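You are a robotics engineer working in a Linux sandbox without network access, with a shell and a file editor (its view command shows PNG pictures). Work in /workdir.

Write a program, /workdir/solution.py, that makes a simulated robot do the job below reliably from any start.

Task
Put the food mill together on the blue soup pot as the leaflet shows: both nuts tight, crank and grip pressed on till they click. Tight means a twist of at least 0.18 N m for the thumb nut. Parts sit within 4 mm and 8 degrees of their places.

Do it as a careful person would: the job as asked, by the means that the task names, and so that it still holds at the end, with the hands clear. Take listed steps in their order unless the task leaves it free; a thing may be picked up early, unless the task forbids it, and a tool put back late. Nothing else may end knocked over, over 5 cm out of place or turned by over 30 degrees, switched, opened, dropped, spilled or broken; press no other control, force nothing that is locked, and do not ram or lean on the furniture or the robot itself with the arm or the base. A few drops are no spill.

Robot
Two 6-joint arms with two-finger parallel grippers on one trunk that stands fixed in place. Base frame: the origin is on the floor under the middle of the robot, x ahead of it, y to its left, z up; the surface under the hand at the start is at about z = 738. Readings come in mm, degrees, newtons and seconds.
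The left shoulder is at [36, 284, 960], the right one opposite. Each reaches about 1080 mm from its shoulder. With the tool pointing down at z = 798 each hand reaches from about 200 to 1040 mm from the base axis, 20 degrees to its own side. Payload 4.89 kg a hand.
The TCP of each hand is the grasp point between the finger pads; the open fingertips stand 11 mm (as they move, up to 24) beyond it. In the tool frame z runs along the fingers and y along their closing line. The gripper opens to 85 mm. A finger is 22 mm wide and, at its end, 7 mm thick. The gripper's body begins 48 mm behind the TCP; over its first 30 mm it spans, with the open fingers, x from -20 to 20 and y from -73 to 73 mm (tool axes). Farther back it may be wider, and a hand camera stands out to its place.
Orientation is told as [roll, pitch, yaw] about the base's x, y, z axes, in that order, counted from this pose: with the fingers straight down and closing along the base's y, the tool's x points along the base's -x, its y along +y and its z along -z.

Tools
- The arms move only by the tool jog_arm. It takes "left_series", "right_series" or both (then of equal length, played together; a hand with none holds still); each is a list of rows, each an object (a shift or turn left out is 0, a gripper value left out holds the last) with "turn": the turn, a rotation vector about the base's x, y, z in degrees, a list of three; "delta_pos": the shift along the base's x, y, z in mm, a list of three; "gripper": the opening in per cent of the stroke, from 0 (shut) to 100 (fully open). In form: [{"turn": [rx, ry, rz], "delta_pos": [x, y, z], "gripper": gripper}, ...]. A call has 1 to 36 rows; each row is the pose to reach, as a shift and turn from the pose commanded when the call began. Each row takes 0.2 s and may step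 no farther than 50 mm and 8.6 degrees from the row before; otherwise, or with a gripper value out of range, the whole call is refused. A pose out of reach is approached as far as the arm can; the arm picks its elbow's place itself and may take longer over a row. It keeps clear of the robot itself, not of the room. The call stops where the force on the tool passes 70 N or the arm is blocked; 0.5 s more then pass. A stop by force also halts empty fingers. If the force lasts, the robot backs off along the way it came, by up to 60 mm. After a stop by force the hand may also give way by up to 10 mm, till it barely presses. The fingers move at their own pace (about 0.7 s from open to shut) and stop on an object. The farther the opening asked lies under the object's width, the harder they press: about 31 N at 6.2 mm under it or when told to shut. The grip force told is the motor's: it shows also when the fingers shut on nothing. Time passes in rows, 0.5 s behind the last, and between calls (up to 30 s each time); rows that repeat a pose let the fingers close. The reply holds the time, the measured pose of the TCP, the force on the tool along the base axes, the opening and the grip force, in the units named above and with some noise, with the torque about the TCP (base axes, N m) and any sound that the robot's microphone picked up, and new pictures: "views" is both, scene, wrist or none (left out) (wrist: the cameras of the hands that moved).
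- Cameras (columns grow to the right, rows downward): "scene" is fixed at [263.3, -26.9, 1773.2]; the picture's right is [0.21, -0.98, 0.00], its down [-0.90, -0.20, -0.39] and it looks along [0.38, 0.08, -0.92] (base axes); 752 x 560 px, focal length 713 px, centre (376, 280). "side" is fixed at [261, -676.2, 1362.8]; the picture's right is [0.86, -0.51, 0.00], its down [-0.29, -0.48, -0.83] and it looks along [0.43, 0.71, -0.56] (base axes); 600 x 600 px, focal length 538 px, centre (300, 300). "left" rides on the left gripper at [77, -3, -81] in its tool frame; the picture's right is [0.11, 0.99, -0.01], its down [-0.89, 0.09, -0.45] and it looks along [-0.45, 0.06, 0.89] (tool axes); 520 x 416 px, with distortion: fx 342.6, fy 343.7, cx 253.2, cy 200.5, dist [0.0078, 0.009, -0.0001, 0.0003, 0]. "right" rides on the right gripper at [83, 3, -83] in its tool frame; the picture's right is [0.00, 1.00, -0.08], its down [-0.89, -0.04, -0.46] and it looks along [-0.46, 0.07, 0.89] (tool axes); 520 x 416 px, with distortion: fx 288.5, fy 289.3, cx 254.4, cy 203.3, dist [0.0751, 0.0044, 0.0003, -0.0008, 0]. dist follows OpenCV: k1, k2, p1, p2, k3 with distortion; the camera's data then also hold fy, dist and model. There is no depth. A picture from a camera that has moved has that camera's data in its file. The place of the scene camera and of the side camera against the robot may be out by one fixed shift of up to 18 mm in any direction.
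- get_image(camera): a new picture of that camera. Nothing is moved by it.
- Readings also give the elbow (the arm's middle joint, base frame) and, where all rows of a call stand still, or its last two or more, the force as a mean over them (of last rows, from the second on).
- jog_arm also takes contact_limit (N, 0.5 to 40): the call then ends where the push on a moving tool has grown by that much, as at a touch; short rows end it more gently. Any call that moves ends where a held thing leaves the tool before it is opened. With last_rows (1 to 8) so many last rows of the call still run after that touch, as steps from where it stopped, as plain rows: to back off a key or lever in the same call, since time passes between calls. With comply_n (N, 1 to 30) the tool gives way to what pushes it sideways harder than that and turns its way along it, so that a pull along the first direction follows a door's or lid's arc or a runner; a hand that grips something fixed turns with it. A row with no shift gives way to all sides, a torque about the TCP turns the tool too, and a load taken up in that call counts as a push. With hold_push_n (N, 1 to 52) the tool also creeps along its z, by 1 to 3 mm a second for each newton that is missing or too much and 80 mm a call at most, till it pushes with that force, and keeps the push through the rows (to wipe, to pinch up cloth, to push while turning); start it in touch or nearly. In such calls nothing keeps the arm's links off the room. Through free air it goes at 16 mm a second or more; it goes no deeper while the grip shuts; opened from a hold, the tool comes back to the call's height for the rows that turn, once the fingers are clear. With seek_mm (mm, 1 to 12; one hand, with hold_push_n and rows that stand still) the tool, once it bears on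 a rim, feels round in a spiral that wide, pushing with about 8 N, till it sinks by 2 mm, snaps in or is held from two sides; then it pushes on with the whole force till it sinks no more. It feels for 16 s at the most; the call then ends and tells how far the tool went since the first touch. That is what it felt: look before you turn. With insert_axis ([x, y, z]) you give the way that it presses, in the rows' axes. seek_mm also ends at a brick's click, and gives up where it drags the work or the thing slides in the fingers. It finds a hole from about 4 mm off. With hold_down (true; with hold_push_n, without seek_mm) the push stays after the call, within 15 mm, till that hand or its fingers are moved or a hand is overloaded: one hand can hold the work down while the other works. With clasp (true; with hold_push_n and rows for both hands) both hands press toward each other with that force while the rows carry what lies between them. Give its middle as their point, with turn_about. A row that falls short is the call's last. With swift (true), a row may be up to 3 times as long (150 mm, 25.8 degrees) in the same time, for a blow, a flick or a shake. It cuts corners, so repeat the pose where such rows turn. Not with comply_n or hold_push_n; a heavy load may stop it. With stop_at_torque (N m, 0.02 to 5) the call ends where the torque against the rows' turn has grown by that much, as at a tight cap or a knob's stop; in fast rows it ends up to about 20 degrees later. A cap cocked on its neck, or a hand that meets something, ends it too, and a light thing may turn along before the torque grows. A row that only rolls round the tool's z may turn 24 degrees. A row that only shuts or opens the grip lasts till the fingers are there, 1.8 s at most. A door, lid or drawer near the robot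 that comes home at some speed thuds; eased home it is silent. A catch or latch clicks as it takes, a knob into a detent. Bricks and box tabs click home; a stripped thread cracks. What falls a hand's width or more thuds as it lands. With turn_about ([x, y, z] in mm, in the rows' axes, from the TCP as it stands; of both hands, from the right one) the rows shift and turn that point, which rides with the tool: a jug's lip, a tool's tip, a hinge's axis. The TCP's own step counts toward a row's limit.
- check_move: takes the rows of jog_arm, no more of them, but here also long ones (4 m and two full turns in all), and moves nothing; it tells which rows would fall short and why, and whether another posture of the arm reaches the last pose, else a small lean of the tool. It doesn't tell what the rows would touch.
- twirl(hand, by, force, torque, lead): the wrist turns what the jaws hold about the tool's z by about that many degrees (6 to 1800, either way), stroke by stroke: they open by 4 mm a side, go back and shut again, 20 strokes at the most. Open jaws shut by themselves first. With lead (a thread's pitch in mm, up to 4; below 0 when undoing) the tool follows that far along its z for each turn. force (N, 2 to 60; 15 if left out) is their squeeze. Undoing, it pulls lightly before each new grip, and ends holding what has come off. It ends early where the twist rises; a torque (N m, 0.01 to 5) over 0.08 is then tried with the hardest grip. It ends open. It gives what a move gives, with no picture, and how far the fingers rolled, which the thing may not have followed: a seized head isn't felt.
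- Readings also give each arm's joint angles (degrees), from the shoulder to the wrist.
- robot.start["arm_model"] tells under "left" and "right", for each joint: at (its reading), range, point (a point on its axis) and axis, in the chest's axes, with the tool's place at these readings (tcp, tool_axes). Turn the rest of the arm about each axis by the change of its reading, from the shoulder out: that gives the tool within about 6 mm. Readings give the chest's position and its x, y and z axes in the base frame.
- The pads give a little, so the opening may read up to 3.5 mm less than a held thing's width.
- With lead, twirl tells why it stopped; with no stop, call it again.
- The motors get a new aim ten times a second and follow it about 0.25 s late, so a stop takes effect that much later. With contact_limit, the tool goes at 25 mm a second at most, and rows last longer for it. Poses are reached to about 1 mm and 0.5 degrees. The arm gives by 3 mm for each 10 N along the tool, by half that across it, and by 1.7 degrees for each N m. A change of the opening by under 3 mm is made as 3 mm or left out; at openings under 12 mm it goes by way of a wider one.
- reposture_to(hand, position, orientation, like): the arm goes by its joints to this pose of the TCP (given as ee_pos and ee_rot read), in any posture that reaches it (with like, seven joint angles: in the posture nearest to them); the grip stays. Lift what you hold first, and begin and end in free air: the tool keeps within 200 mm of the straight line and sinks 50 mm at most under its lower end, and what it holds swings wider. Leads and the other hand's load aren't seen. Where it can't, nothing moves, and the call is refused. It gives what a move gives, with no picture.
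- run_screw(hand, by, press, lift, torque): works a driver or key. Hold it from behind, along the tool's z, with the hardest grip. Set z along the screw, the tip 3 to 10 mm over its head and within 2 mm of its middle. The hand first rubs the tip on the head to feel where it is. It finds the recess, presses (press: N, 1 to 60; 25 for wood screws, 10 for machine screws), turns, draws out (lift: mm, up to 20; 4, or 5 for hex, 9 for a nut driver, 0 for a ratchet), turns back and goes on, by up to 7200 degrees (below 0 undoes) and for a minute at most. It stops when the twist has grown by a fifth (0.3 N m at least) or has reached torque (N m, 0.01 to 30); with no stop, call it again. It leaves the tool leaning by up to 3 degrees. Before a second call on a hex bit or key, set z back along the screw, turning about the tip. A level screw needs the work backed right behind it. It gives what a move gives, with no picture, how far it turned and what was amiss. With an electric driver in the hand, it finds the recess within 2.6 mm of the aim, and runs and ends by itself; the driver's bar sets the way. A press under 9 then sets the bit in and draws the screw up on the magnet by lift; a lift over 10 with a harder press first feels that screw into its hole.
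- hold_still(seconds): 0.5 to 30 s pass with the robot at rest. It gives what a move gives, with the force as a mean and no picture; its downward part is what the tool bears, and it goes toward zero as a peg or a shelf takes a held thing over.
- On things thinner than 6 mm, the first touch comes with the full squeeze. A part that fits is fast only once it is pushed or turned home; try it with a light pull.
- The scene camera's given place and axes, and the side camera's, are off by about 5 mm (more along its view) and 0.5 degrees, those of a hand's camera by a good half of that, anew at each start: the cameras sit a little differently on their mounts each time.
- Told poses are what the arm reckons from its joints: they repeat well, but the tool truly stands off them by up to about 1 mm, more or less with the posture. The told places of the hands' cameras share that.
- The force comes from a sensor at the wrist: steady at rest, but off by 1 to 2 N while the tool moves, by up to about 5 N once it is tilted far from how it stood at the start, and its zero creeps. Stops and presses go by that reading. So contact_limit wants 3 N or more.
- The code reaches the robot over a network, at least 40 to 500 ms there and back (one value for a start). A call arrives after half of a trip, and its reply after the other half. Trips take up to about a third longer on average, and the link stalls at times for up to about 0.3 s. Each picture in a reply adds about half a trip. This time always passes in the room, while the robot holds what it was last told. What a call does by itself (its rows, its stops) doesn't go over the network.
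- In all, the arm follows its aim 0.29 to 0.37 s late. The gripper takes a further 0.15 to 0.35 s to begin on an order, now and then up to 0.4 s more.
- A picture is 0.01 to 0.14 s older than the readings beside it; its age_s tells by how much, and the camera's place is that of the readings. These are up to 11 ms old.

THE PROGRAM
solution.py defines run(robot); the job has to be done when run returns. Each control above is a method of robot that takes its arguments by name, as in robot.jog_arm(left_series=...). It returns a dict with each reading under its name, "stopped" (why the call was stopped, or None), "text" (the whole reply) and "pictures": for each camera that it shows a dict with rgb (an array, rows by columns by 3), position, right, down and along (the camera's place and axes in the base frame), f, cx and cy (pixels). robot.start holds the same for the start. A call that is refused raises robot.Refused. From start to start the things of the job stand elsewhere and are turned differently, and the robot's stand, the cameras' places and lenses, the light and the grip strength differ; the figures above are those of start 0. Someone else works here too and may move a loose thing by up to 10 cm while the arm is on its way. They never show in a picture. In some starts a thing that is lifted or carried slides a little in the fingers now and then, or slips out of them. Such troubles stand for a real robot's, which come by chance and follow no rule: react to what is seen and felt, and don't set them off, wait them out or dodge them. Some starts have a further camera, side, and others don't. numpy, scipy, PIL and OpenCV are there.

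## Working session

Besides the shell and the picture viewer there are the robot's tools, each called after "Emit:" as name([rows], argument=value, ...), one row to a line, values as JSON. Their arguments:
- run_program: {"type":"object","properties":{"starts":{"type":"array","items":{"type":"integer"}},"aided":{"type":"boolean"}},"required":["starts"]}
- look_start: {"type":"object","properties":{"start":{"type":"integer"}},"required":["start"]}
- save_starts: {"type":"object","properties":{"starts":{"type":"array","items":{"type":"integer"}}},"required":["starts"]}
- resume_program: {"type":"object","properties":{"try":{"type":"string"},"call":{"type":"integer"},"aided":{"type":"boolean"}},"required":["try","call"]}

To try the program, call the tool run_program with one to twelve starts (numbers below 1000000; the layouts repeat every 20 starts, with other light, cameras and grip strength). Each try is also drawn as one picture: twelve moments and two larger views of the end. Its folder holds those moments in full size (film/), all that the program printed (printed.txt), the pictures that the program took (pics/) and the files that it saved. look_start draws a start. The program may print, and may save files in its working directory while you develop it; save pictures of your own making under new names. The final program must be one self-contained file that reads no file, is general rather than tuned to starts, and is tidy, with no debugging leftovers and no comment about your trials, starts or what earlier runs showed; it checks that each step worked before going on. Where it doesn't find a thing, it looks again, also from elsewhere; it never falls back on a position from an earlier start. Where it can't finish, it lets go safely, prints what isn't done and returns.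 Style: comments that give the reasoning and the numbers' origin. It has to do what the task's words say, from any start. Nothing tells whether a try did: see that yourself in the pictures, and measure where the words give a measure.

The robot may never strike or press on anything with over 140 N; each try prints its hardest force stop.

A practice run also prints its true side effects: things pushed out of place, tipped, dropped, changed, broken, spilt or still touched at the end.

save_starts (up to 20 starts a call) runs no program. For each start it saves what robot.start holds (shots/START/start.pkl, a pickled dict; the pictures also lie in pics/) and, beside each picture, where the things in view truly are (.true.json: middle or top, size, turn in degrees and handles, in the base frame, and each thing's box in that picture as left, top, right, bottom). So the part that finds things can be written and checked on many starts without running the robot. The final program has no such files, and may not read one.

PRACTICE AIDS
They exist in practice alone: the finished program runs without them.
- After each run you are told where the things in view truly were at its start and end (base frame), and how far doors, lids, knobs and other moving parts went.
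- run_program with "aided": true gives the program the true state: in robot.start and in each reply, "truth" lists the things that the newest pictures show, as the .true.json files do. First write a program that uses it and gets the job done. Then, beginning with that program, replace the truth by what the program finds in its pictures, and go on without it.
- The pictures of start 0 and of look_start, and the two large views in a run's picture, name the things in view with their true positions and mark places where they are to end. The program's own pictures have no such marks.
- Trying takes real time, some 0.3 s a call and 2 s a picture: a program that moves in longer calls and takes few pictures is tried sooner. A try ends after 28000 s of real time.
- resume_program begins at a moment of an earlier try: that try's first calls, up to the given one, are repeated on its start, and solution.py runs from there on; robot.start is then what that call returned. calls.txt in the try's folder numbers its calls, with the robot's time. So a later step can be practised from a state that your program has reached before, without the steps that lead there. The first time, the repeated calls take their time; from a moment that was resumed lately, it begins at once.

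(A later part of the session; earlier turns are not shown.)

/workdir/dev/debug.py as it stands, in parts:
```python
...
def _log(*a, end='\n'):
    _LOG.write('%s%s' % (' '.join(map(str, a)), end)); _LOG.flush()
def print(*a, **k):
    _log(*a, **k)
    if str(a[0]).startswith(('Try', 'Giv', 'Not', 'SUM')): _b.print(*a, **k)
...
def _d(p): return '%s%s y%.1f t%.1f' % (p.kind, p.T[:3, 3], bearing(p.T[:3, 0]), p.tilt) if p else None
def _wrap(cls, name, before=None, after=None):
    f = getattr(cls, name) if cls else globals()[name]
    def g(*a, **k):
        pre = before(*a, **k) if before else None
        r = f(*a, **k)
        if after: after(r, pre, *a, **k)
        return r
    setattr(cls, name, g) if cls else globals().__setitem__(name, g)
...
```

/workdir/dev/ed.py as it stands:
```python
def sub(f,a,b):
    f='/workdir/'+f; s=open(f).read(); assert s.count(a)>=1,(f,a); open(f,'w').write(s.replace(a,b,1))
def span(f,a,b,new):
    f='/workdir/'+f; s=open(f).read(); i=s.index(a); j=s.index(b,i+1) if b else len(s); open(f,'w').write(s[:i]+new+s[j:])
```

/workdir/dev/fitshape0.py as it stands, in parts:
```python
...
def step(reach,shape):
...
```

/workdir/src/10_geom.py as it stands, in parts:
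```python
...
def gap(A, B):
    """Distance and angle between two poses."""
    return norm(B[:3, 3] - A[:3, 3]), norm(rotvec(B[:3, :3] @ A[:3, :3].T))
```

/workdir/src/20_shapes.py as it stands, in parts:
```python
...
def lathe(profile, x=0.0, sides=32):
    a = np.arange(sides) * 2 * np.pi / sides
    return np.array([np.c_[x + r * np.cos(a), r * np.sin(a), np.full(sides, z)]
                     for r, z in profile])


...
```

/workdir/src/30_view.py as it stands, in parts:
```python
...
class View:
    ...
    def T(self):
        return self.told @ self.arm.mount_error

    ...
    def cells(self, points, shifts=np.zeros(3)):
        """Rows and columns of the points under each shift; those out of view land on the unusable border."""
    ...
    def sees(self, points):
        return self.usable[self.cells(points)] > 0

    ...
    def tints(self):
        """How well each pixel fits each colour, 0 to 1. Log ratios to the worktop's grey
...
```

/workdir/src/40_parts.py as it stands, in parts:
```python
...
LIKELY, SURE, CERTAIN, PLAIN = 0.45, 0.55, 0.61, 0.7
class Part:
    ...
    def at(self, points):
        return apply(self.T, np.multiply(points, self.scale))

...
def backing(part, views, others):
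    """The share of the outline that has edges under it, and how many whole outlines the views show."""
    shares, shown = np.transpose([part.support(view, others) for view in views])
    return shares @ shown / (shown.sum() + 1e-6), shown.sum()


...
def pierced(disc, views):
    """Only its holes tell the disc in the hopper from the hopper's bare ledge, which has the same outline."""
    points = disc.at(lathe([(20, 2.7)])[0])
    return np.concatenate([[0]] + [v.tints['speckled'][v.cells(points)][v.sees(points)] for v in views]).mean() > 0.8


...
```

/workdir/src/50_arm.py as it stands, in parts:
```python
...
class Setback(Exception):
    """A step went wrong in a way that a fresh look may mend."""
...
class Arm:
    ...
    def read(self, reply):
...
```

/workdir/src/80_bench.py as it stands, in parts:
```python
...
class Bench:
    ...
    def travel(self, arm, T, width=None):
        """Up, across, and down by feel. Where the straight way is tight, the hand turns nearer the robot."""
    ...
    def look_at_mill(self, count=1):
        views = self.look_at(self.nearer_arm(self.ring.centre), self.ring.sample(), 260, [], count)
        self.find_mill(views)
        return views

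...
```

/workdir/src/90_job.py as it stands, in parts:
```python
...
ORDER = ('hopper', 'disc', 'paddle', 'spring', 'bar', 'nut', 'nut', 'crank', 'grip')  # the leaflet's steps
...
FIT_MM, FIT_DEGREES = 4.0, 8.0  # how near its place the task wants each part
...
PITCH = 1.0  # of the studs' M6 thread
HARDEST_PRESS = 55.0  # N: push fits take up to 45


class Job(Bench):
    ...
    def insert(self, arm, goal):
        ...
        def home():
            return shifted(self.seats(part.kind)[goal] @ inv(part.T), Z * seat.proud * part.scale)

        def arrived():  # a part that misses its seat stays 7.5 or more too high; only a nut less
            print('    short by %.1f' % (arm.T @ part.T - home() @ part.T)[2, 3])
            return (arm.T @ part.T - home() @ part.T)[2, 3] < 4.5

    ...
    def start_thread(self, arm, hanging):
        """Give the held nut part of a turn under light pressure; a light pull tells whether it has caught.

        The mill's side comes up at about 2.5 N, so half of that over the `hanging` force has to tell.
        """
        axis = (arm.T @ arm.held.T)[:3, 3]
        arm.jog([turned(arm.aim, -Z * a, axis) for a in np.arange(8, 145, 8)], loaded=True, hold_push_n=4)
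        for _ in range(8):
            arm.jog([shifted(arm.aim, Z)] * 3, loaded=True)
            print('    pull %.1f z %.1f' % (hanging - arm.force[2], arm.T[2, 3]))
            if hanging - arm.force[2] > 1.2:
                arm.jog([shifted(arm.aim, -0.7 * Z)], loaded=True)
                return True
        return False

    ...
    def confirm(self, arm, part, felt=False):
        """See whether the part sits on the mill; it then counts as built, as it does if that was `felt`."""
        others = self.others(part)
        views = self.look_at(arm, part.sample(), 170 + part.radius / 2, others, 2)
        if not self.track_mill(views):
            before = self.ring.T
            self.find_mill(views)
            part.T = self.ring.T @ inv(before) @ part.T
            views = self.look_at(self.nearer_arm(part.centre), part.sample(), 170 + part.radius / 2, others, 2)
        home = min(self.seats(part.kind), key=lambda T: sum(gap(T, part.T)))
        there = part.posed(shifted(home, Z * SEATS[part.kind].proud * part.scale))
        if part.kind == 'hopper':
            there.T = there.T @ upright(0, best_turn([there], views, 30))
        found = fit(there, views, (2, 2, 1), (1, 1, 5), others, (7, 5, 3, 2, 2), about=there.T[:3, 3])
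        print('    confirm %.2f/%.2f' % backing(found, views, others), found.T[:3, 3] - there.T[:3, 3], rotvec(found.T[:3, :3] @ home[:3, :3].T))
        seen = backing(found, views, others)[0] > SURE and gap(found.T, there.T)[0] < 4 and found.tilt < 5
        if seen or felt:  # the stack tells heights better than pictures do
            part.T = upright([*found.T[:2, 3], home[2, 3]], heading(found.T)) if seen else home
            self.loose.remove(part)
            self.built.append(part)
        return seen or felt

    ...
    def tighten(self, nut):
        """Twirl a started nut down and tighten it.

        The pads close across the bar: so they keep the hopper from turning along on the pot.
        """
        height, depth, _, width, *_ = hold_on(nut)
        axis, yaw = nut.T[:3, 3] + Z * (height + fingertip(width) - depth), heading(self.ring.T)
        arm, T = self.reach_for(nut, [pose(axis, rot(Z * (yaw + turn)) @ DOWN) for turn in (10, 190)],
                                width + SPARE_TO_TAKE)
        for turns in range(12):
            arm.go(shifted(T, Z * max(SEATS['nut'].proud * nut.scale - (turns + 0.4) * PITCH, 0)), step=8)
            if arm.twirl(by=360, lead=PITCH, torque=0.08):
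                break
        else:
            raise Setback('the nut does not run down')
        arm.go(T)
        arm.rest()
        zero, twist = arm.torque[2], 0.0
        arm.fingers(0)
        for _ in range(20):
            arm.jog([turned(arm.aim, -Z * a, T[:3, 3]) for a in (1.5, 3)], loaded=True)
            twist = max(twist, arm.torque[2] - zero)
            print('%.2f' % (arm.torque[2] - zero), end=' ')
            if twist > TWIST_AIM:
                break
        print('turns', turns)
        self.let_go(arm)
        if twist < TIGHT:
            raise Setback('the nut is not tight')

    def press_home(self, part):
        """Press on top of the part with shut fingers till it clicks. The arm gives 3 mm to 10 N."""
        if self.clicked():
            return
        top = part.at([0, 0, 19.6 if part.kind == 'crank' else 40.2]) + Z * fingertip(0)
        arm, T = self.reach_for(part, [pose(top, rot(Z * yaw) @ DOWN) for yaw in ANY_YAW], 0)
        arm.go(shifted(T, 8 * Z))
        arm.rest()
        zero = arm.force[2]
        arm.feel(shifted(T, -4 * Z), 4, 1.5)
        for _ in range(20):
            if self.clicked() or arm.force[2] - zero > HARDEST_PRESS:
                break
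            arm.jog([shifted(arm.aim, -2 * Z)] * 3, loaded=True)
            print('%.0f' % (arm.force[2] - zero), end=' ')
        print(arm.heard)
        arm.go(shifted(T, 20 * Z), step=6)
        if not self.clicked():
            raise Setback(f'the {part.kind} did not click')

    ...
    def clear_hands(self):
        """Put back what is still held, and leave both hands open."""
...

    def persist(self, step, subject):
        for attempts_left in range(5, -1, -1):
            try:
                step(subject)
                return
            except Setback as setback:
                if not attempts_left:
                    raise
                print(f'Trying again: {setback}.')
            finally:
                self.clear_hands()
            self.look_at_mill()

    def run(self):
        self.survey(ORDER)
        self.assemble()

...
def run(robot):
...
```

```bash
cd /workdir && cat dev/debug.py; cat dev/ed.py; cat src/40_parts.py
```

```text
# ---------------- development hooks (not part of the final program)
import time as _time, pickle as _pickle, builtins as _b, traceback as _tb
np.set_printoptions(precision=1, suppress=True, linewidth=200)
_LOG = open('log.txt', 'w'); _S = dict(calls=0, t=0, depth=0, truth=[], job=None, views=[], states={})
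def _log(*a, end='\n'):
    _LOG.write('%s%s' % (' '.join(map(str, a)), end)); _LOG.flush()
def print(*a, **k):
    _log(*a, **k)
    if str(a[0]).startswith(('Try', 'Giv', 'Not', 'SUM')): _b.print(*a, **k)
class _Robot:
    def __init__(s, r): s.r = r; s.start = r.start; s.Refused = r.Refused
    def __getattr__(s, n):
        def call(**k):
            _S['calls'] += 1
            o = getattr(s.r, n)(**k); _S['t'] = o.get('time_s', 0); _S['truth'] = o.get('truth', [])
            opts = {a: b for a, b in k.items() if not a.endswith('series') and a not in ('camera', 'seconds')}
            side = k.get('hand') or ('left' if 'left_series' in k else 'right')
            if opts or o['stopped'] or o.get('heard'):
                _log('      #%d %s %s -> %s %s pos %s F %s w %.1f' % (_S['calls'], n, opts, (o['stopped'] or '')[:70], o.get('heard') or '', o[side + '_ee_pos'], o[side + '_ft_force'], o[side + '_width']),
                     {a: b for a, b in o.items() if not a.startswith(('left', 'right', 'chest')) and a not in ('text', 'pictures', 'stopped', 'time_s', 'truth', 'heard', 'note', 'how')} or '')
            return o
        return call
def _d(p): return '%s%s y%.1f t%.1f' % (p.kind, p.T[:3, 3], bearing(p.T[:3, 0]), p.tilt) if p else None
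def _wrap(cls, name, before=None, after=None):
    f = getattr(cls, name) if cls else globals()[name]
    def g(*a, **k):
        pre = before(*a, **k) if before else None
        r = f(*a, **k)
        if after: after(r, pre, *a, **k)
        return r
    setattr(cls, name, g) if cls else globals().__setitem__(name, g)
def _state(job):
    return dict(built=[(p.kind, p.T, p.scale) for p in job.built], loose=[(p.kind, p.T, p.scale) for p in job.loose], done=job.done, taken_from=job.taken_from,
                room=(job.room.table, job.room.walls, job.room.points), arms=[dict(mount=a.mount, mount_error=a.mount_error, white=a.white, aim=a.aim, taken_at=a.taken_at, seen_at=a.seen_at, held=a.held and (a.held.kind, a.held.T, a.held.scale)) for a in job.arms])
def _step(name):
    def b(job, *a, **k):
        _log('%s #%d t=%.0f cpu=%.0f' % (name.upper(), _S['calls'], _S['t'], _time.process_time()), *[_d(x) if isinstance(x, Part) else x.side if isinstance(x, Arm) else x for x in a if isinstance(x, (Part, Arm, str))])
        _S['states'][_S['calls']] = _state(job)
    return b
for _n in 'place square_up look_at_mill draw_nearer calibrate locate relay take insert screw_on press_home confirm clear_hands spot_mill put_down tighten final_check'.split():
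    if hasattr(Job, _n): _wrap(Job, _n, _step(_n))
def _looked(v, pre, arm):
    v.call = _S['calls']; job = _S['job']
    _S['views'].append(dict(call=v.call, side=arm.side, png=cv2.imencode('.png', np.dstack([v.rgb, v.usable]))[1], K=v.K, told=v.told, tool=arm.T, width=arm.width, state=_state(job), truth=_S['truth']))
_wrap(Arm, 'look', None, _looked)
def _held(r, pre, arm):
    T0, v = pre; p = arm.load_at(arm.T)
    _log('    held #%d %s shift %s turn %s sup %.2f/%.2f' % (_S['calls'], p.kind, arm.held.centre - arm.held.posed(T0).centre, rotvec(arm.held.T[:3, :3] @ T0[:3, :3].T), *p.support(v)))
_wrap(Arm, 'remeasure_held', lambda arm: (arm.held.T, arm.view), _held)
def _fol(r, T0, job, part, views, *a, **k):
    sup = [part.support(v, job.others(part)) for v in views]
    if not r or part in job.built or len(views) == 1 and norm(views[0].eye - part.centre) < 200:
        _log('    follow #%d %s %s d %s %s' % (_S['calls'], part.kind, r, part.T[:3, 3] - T0[:3, 3], rotvec(part.T[:3, :3] @ T0[:3, :3].T)), *['%.2f/%.2f' % s for s in sup])
_wrap(Job, 'follow', lambda job, part, *a, **k: part.T, _fol)
_wrap(Job, 'refit', None, lambda r, pre, job, ring, views, *a: _log('    refit #%d' % _S['calls'], ring.kind, r[0][:2, 3], '%.1f' % heading(r[0]), 'd', (r[0] - ring.T)[:2, 3], '%.1f %.2f/%.2f' % (wrap(heading(r[0]) - heading(ring.T)), *r[1:])))
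_wrap(Job, 'inspect', None, lambda r, pre, job, part: _log('    inspect', _d(part), r and '%.2f' % verdict(part, r, job.others(part))))
_wrap(Job, 'confirm', None, lambda r, pre, job, arm, part, *a: _log('    built', r, _d(part)))
_wrap(Job, 'calibrate', None, lambda r, pre, job, arm, pot: _log('    calib', _d(r[0]), 's %.4f' % r[0].scale, arm.mount_error[:3, 3], '%.2f' % min(r[0].support(v)[0] for v in r[1])))
_wrap(None, 'search', None, lambda r, pre, kind, s, views, *a, **k: _log('    search', kind, len(views), '%.2f' % r[0], _d(r[1])))
_wrap(None, 'best_plan', None, lambda r, pre, *a, **k: _log('    plan', r and '%s cost %.0f lean %.0f' % (r.arm.side, r.cost, angle_between(r.grasp.T[:3, 2], -Z))))
_wrap(Job, '__init__', lambda job, r: _S.__setitem__('job', job))
_run = run
def run(robot):
    try: _run(_Robot(robot))
    except Exception:
        _log(_tb.format_exc()); _b.print('CRASH', _tb.format_exc()[-300:])
    finally:
        _pickle.dump(dict(views=_S['views'], states=_S['states'], start={k: v for k, v in robot.start.items()}), open('views.pkl', 'wb'))
        print('SUM done %d calls %d pics %d cpu %.0f' % (_S['job'].done, _S['calls'], len(_S['views']), _time.process_time()))
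def sub(f,a,b):
    f='/workdir/'+f; s=open(f).read(); assert s.count(a)>=1,(f,a); open(f,'w').write(s.replace(a,b,1))
def span(f,a,b,new):
    f='/workdir/'+f; s=open(f).read(); i=s.index(a); j=s.index(b,i+1) if b else len(s); open(f,'w').write(s[:i]+new+s[j:])


# --------------------------------------------------------------------------
# Finding and measuring parts: a coarse search with sketches of their
# outlines, then a least-squares fit of the whole outline in several views.
# --------------------------------------------------------------------------

COLOURS = {'pot': 'grey', 'hopper': 'grey', 'disc': 'speckled', 'paddle': 'grey', 'spring': 'speckled',
           'bar': 'black', 'nut': 'brass', 'crank': 'grey', 'grip': 'red'}

# Turns about the upright that the search tries, so that no outline is off by more than 4 mm.
# The round parts are found in any turn, and their handles and blades afterwards.
YAWS = {'bar': range(0, 180, 5), 'crank': range(0, 360, 12), 'grip': range(0, 360, 20)}
# How the parts lie on a level top, as turns from upright. The first is the usual way.
RESTS = {'pot': [0 * Y], 'hopper': [0 * Y], 'disc': [0 * Y, 156 * Y, 180 * Y], 'paddle': [0 * Y, 9 * X + 115 * Y],
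         'spring': [0 * Y, 90 * Y], 'bar': [0 * Y], 'nut': [0 * Y, 90 * Y, 180 * Y],
         'crank': [0 * Y, 6 * Y + 90 * X, 6 * Y - 90 * X, 180 * X], 'grip': [81 * Y, 0 * Y]}
EITHER_WAY_UP = ('spring', 'bar')

# Verdicts: worth a closer look; good enough from afar; more than a look-alike gets from close by; no better to be had.
LIKELY, SURE, CERTAIN, PLAIN = 0.45, 0.55, 0.61, 0.7


class Part:
    def __init__(self, kind, T, scale):
        self.kind, self.mesh, self.T, self.scale = kind, MESHES[kind], T, scale
        self.ripple = 4.3 if kind == 'spring' else 0  # its coils lie so far apart

    def posed(self, T):
        return Part(self.kind, T, self.scale)

    def at(self, points):
        return apply(self.T, np.multiply(points, self.scale))

    def local(self, points):
        return apply(inv(self.T), points) / self.scale

    @property
    def centre(self):
        return self.at(self.mesh.centre)

    @property
    def radius(self):
        return self.mesh.radius * self.scale

    @property
    def cloud(self):
        return self.at(self.mesh.cloud)

    @property
    def bottom(self):
        return self.cloud[:, 2].min()

    @property
    def top(self):
        return self.cloud[:, 2].max()

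    @property
    def tilt(self):
        return angle_between(self.T[:3, 2], Z)

    @property
    def tint(self):
        return 'grey' if self.kind == 'disc' and self.T[2, 2] < 0 else COLOURS[self.kind]  # it is plain beneath

    def sample(self):
        """A few points of the part's upper side, to judge how much of it a camera would see."""
        return self.at(self.mesh.sketch(self.local(self.centre + 400 * Z))[0][::2])

    def hides(self, eye, points):
        hidden = norm(np.cross(self.centre - eye, unit(points - eye))) < self.radius
        if hidden.any():
            hidden[hidden] = self.mesh.hides(self.local(eye), self.local(points[hidden]))
        return hidden

    def edges(self, view, others=()):
        """The outline as far as the view shows it: points, tangents, lengths, and its share of the whole."""
        index = self.mesh.outline(self.local(view.eye))
        points = self.at(self.mesh.marks[index])
        tangents = self.mesh.tangents[index] @ self.T[:3, :3].T
        lengths = self.mesh.lengths[index] * norm(np.cross(tangents, unit(points - view.eye)))
        shown = view.sees(points)
        for other in others:
            shown &= ~other.hides(view.eye, points)
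        return points[shown], tangents[shown], lengths[shown], lengths[shown].sum() / lengths.sum()

    def support(self, view, others=()):
        """The share of the shown outline that has an edge under it, and the share that is shown."""
        points, tangents, lengths, shown = self.edges(view, others)
        if shown < 0.05:
            return 0.0, 0.0
        _, offsets, weights = view.match(points, tangents, 2, self.ripple)
        return np.average(np.sqrt(weights) * (1 - offsets ** 2 / 8), weights=lengths), shown

    def likeness(self, view, shifts, slack, every=1):
        """How much the view looks like the part moved by each shift, and how much of it would show."""
        marks, tangents, _ = (a[::every] for a in self.mesh.sketch(self.local(view.eye)))
        points = self.at(marks)
        ways = view.directions(points, tangents @ self.T[:3, :3].T)
        cells = view.cells(points, shifts)
        pixels = max(slack * view.K[0, 0] / norm(self.centre - view.eye), 1.6)
        along, athwart = (np.maximum(1 - np.float32(view.edge_distance[(w % BINS, *cells)]) ** 2 / pixels ** 2, 0)
                          for w in (ways, ways + BINS // 2))
        shown = view.usable[cells]
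        # Edges athwart the outline count against it: in clutter there are edges in every direction.
        shape = ((along - 0.4 * athwart) * shown).sum(1) / np.maximum(shown.sum(1), 0.7 * len(marks))
        return shape * self.colour(view, shifts, every), shown.mean(1)

    def colour(self, view, shifts, every=1):
        """How well the part's colour fills its outline under each shift; glints and shade are allowed for."""
        cells = view.cells(self.at(self.mesh.sketch(self.local(view.eye))[2][::every]), shifts)
        shown = np.float32(view.usable[cells])
        return ramp((view.tints[self.tint][cells] * shown).sum(1) / (shown.sum(1) + 0.1), -0.15, 0.7)


def fit(part, views, shift, turn, others=(), reaches=(5, 4, 3, 2, 2), axes=np.eye(3), about=None,
        calibrate=None):
    """Move the part till its outline lies on the edges in all views.

    `shift` and `turn` tell how far the pose given may be off, along and about each of the `axes`; they
    cross in the part's centre, or in `about`. With an arm to `calibrate`, the kit's scale and that
    camera's seat are fitted too.
    """
    part, total = part.posed(part.T), np.zeros(13)
    pivot = part.mesh.centre if about is None else part.local(about)
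    free = np.r_[0.05, 2, 2, 5, 0.3, 0.3, 0.3] if calibrate else np.zeros(7)  # as the task tells them
    spans = np.r_[np.broadcast_to(shift, 3), np.broadcast_to(turn, 3), free]
    for reach in reaches:
        rows, offsets, weights = [np.zeros((0, 13))], [[]], [[]]
        for view in views:
            points, tangents, lengths, shown = part.edges(view, others)
            if shown < 0.05:
                continue
            gains, offset, weight = view.match(points, tangents, reach, part.ripple)
            camera = view.T[:3, :3]
            rows.append(np.c_[gains @ axes, np.radians(np.cross(points - part.at(pivot), gains)) @ axes,
                              ((points - part.T[:3, 3]) * gains).sum(1),
                              -gains @ camera, np.radians(np.cross(gains, points - view.eye)) @ camera])
            offsets.append(offset)
            weights.append(weight * lengths / 3)  # a clear edge 3 mm long is good to about a pixel
        J, offsets, weights = (np.concatenate(a) for a in (rows, offsets, weights))
        J, step = J * spans, np.zeros(13)
        for leeway in np.array([0.7, 0.4, 0.25]) * reach:
            trust = weights / (1 + ((offsets - J @ step) / leeway) ** 2)
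            step = np.linalg.solve(J.T * trust @ J + np.eye(13), J.T @ (trust * offsets) - total)
        total += step
        step = step * spans
        part.T = shifted(turned(part.T, axes @ step[3:6], part.at(pivot)), axes @ step[:3])
        if calibrate:
            part.scale *= 1 + step[6]
            change = pose(step[7:10], rot(step[10:]))
            calibrate.mount_error = calibrate.mount_error @ change
    return part


def best_turn(parts, views, span):
    """The turn about the first part's axis, up to `span` either way, that lays the parts best on edges.

    Round rims cannot tell it, and they would hold a fit at the wrong turn. So only the bar and
    what stands out of the rims (82 from the axis) count: handles, ears and studs.
    """
    turns = np.arange(-span, span + 0.1, 0.5)
    scores = -0.5 * abs(turns)
    for view, part in itertools.product(views, parts):
        mesh = part.mesh
        index = mesh.outline(part.local(view.eye))
        index = index[(norm(mesh.marks[index, :2]) > 82) | (part.kind == 'bar')]
        for k, turn in enumerate(turns):
            trial = part.posed(turned(part.T, Z * turn, parts[0].T[:3, 3]))
            points = trial.at(mesh.marks[index])
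            cells = view.cells(points)
            ways = view.directions(points, mesh.tangents[index] @ trial.T[:3, :3].T)
            hits = np.maximum(1 - np.float32(view.edge_distance[(ways, *cells)]) ** 2 / 7, 0)
            scores[k] += ((hits - 0.3) * view.usable[cells]) @ mesh.lengths[index]  # 0.3 come by chance
    return turns[scores.argmax()]


def backing(part, views, others):
    """The share of the outline that has edges under it, and how many whole outlines the views show."""
    shares, shown = np.transpose([part.support(view, others) for view in views])
    return shares @ shown / (shown.sum() + 1e-6), shown.sum()


def verdict(part, views, others=()):
    """0 to 1: how sure the views together are that the part is there."""
    marks, weights = [], []
    for view in views:
        share, shown = part.support(view, others)
        if shown > 0.15:
            marks.append(share * part.colour(view, np.zeros((1, 3)))[0])
            weights.append(shown)
    return np.dot(marks, weights) / max(sum(weights) + 0.1, 0.8)


def scan(part, view, yaws, near):
    """The likeliest poses in one view of a part that lies as this one does, as (score, part)."""
    height, width = view.usable.shape
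    ends = view.on_level([(0, 0), (width, 0), (0, height), (width, height)], part.centre[2])
    ends = np.clip(ends, view.eye - 400, view.eye + 400) if near is None else near + [[-45], [45]]
    spots = np.mgrid[[slice(ends[:, k].min(), ends[:, k].max(), 3) for k in (0, 1)]].reshape(2, -1).T
    spots = np.insert(spots, 2, part.centre[2], axis=1)
    cells = view.cells(spots)
    if part.kind in ('pot', 'hopper'):  # hollow: their middles tell nothing
        spots = spots[cv2.dilate(view.usable, np.ones((61, 61)))[cells] * cells[0] * cells[1] > 0]
    else:
        coloured = cv2.blur(np.float32(view.tints[part.tint]) * view.usable, (11, 11))
        near_edge = view.edge_distance[(slice(None), *cells)].min(0) * norm(spots - view.eye) < 16 * view.K[0, 0]
        spots = spots[(coloured[cells] > 0.35) & near_edge & view.sees(spots)]
    found = []
    size = max(0.27 * (view.eye - part.centre)[2], 45)  # one sketch serves for 15 degrees of view
    tiles = ((spots - ends.min(0)) // size) @ [1000, 1, 0]
    for here in [spots[tiles == tile] for tile in np.unique(tiles)]:
        middle = here.mean(0)
        for yaw in yaws:
            trial = part.posed(shifted(turned(part.T, Z * yaw, part.centre), middle - part.centre))
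            shifts = here - middle
            shifts = shifts[np.argsort(-trial.likeness(view, shifts, 4.5, every=4)[0])[:40]]
            scores = trial.likeness(view, shifts, 4.5)[0]
            found.append((scores.max(), trial.posed(shifted(trial.T, shifts[scores.argmax()]))))
    return found


def settle(part, views, table):
    """Take a rough pose close enough for `fit`, by trying ever smaller shifts and turns."""
    views = sorted((v for v in views if v.sees(part.cloud).mean() > 0.4),
                   key=lambda v: norm(v.eye - part.centre))[:4]
    rng = np.random.default_rng(0)

    def best_of(poses, size, slack):
        shifts = np.r_[np.zeros((1, 3)), rng.normal(0, size, (120, 3))]
        results = []
        for trial in map(part.posed, poses):
            scores, shown = np.transpose([trial.likeness(v, shifts, slack) for v in views], (1, 0, 2))
            scores = (scores * shown).sum(0) / (shown.sum(0) + 0.01)
            foot = trial.bottom + shifts[:, 2] - table
            scores -= 0.02 * np.maximum(abs(foot - 5) - 7, 0)  # it rests on the table or on a board
            results.append((scores.max(), shifted(trial.T, shifts[scores.argmax()])))
        return part.posed(max(results, key=lambda r: r[0])[1])

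    if not views:
        return part
    for size in (4.0, 3.0, 2.0, 1.2):
        if part.kind in ('pot', 'hopper', 'paddle') and size > 1.5:
            part = best_of([part.T @ upright(0, yaw) for yaw in range(0, 360, 6)], size / 2, 1 + size)
        sway = np.degrees(2.2 * size / part.radius) * (Z if part.kind == 'pot' else np.ones(3))
        turns = rng.normal(0, 1, (28, 3)) * sway * np.linspace(0, 1, 28)[:, None] ** 0.5
        part = best_of([turned(part.T, turn, part.cloud.mean(0)) for turn in turns], size, 0.7 + 0.7 * size)
    return part


def measure(part, views, others=()):
    """Fit a loose part both as lying flat and as leaning, as it may on a board's edge.

    Outlines tell a small lean poorly, so flat wins unless a lean fits clearly better.
    """
    if part.kind in EITHER_WAY_UP and part.T[:3, 2] @ (Z - 0.3 * X) < 0:  # the upper or nearer end counts as the top
        part = part.posed(turned(part.T, 180 * part.T[:3, 0], part.centre))
    lean = swing(Z, part.T[:3, 2])
    rest = min((norm(turn) for turn in RESTS[part.kind]), key=lambda tilt: abs(tilt - part.tilt))
    flat, half = (part.posed(turned(part.T, k * unit(lean) * (rest - part.tilt), part.centre)) for k in (1, 0.5))
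    flat = fit(flat, views, 5, (0.2, 0.2, 10), others)
    if part.kind == 'bar':  # it leans only lengthwise, and its black flanks would feign a roll
        fits = [flat, fit(flat, views, 5, (0.1, 10, 10), others, (9, 6, 4, 3, 2), flat.T[:3, :3])]
    else:
        fits = [flat] + [fit(p, views, 5, 10, others, (3, 3, 2, 2)) for p in (flat, half, part)]
    marks = [verdict(p, views, others) for p in fits]
    best = np.argmax(marks) if max(marks) > marks[0] + (0.1 if part.ripple else 0.02) else 0
    return marks[best], fits[best]


def right_way_up(nut, views, others):
    """Tell which face of a flat-lying nut is up.

    Its wheel fits either way. With the collar up the model has a third more outline, and
    faint at that: it keeps 0.9 of the other's verdict where the collar is, 0.7 where not.
    """
    flipped = nut.posed(turned(nut.T, 180 * nut.T[:3, 0], nut.at([0, 0, 9.5])))
    up, down = (measure(p, views, others) for p in sorted((nut, flipped), key=lambda p: p.tilt))
    return down[1] if down[0] > 0.8 * up[0] else up[1]


def pierced(disc, views):
    """Only its holes tell the disc in the hopper from the hopper's bare ledge, which has the same outline."""
    points = disc.at(lathe([(20, 2.7)])[0])
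    return np.concatenate([[0]] + [v.tints['speckled'][v.cells(points)][v.sees(points)] for v in views]).mean() > 0.8


def resting(part, turn, level):
    """The part, turned from upright, with its lowest point on the level."""
    part = part.posed(pose(0, rot(turn)))
    return part.posed(shifted(part.T, Z * (level - part.bottom)))


def overlap(part, other):
    """Whether two parts would take up the same room."""
    if norm(part.centre - other.centre) > part.radius + other.radius:
        return False
    return np.mean(cKDTree(other.cloud[:, :2]).query(part.cloud[:, :2])[0] < 3) > 0.5


def attitudes(kind):
    """Turns from upright, some 35 degrees apart, for a part that may lie in any way."""
    turns = [0 * Y, 180 * Y]
    for tilt, count in ((30, 5), (60, 9), (90, 12), (120, 9), (150, 5)):
        turns += [tilt * rot(Z * 360 * k / count)[1] for k in range(count if kind in ('crank', 'bar') else 1)]
    return turns


def search(kind, scales, views, level, others=(), turns=(0 * Y,), plausible=lambda part: True, near=None):
    """The best plausible match in the views for a kind of part that lies on a level, as (verdict, part)."""
    found = []
    for scale, turn, view in itertools.product(scales, turns, views):
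        model = resting(Part(kind, np.eye(4), scale), turn, level + 6)
        found += scan(model, view, YAWS.get(kind, range(0, 360, 15 if norm(turn) % 180 else 240)), near)
    best, tried = (0.0, None), []
    for _, part in sorted(found, key=lambda f: -f[0]):
        if any(norm(part.centre - t.centre) < 10 and gap(part.T, t.T)[1] < 130
               and abs(part.tilt - t.tilt) < 45 for t in tried) or not plausible(part):
            continue
        tried.append(part)
        mark, part = measure(settle(part, views, level), views, others)
        if mark > best[0] and plausible(part):
            best = mark, part
        if len(tried) >= (min(1 + len(turns), 6) if best[0] > PLAIN else 8):
            break
    return best
```

```bash
cd /workdir && cat > /tmp/e.py <<'EOF'
exec(open('/workdir/dev/ed.py').read())
f='src/90_job.py'
sub(f,"""            print('    short by %.1f' % (arm.T @ part.T - home() @ part.T)[2, 3])
""","")
sub(f,"""            print('    pull %.1f z %.1f' % (hanging - arm.force[2], arm.T[2, 3]))
""","")
span(f,"        print('    confirm","        if seen or felt:","""        seen = (backing(found, views, others)[0] > SURE and gap(found.T, there.T)[0] < FIT_MM and found.tilt < 5
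                and (part.kind != 'disc' or pierced(found, views)))
""")
sub(f,"""            print('%.2f' % (arm.torque[2] - zero), end=' ')
""","")
sub(f,"""        print('turns', turns)
""","")
sub(f,"""            raise Setback('the nut is not tight')
""","""            raise Setback('the nut is not tight')
        print(f'The nut took a twist of {twist:.2f} N m.')
""")
sub(f,"""            print('%.0f' % (arm.force[2] - zero), end=' ')
        print(arm.heard)
""","")
span(f,"    def persist(","    def run(self)",'''    def persist(self, step, subject):
        """Do a step. After a setback, see anew where the mill is and begin the step again."""
        for attempt in range(1, ATTEMPTS + 1):
            try:
                if attempt > 1:
                    self.look_at_mill()
                step(subject)
                return
            except Setback as setback:
                if attempt == ATTEMPTS:
                    raise
                print(f'Trying again: {setback}.')
            finally:
                self.clear_hands()

''')
sub(f,"HARDEST_PRESS = 55.0  # N: push fits take up to 45\n","HARDEST_PRESS = 55.0  # N: push fits take up to 45\nATTEMPTS = 6  # at each step\n")
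span(f,"def run(robot):",None,'''def run(robot):
    job = Job(robot)
    try:
        job.run()
    except (Setback, robot.Refused) as trouble:
        undone = ORDER[job.done:] + ('setting the mill true on the pot',)
        print(f'Giving up: {trouble}. Not done: {", ".join(undone)}.')
    for arm in job.arms:
        with suppress(Setback, robot.Refused):
            job.travel(arm, arm.park)
''')
sub('dev/debug.py',"_wrap(Job, '__init__'","""_wrap(Job, 'start_thread', None, lambda r, pre, *a: _log('    thread', r))
_wrap(None, 'pierced', None, lambda r, pre, d, views: _log('    pierced', r, '%.2f' % np.concatenate([[0]] + [v.tints['speckled'][v.cells(q)][v.sees(q)] for q in [d.at(lathe([(20, 2.7)])[0])] for v in views]).mean()))
_wrap(None, 'backing', None, lambda r, pre, p, *a: __import__('sys')._getframe(2).f_code.co_name == 'confirm' and _log('    confirm %.2f/%.2f' % r, _d(p)))
_wrap(Job, '__init__'""")
EOF
python3 /tmp/e.py && python3 build.py dev/debug.py; ls runs | tail -30; du -sh runs; df -h /workdir | tail -1; cat dev/score.py
```

```text
long [1573]
2035 lines
014_start3
014_start4
014_start5
014_start6
014_start7
014_start8
015_start1
015_start10
015_start11
015_start12
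015_start19
015_start2
015_start3
015_start7
016_start2
017_start13
017_start14
017_start15
017_start16
018_start13
019_start14
020_start14
021_start105
021_start107
021_start113
021_start114
021_start115
021_start116
021_start117
021_start118
3.6G	runs
/dev/vda        252G  5.4G   76G   7% /
"""python3 dev/score.py PREFIX : last true state of each aided run, relative to the pot / hopper"""
import sys,glob,pickle
exec(open('/workdir/dev/lib.py').read()); np.set_printoptions(precision=0,suppress=True)
for f in sorted(glob.glob('/workdir/runs/%s*/views.pkl'%sys.argv[1]),key=lambda f:int(f.split('start')[1].split('/')[0])):
    L=open(f.replace('views.pkl','log.txt')).read().splitlines()
    print(f.split('/')[-2][4:],'short',' '.join(dict.fromkeys(l.split()[-1] for l in L if 'short by' in l)),'| seeks',sum('seek_mm' in l for l in L),'| conf',min([l.split()[1] for l in L if l.startswith('    confirm')],default=''),'|',' '.join('%s/%s'%(l.split()[3],l.split()[6]) for l in L if l.startswith('The mill is')))
```

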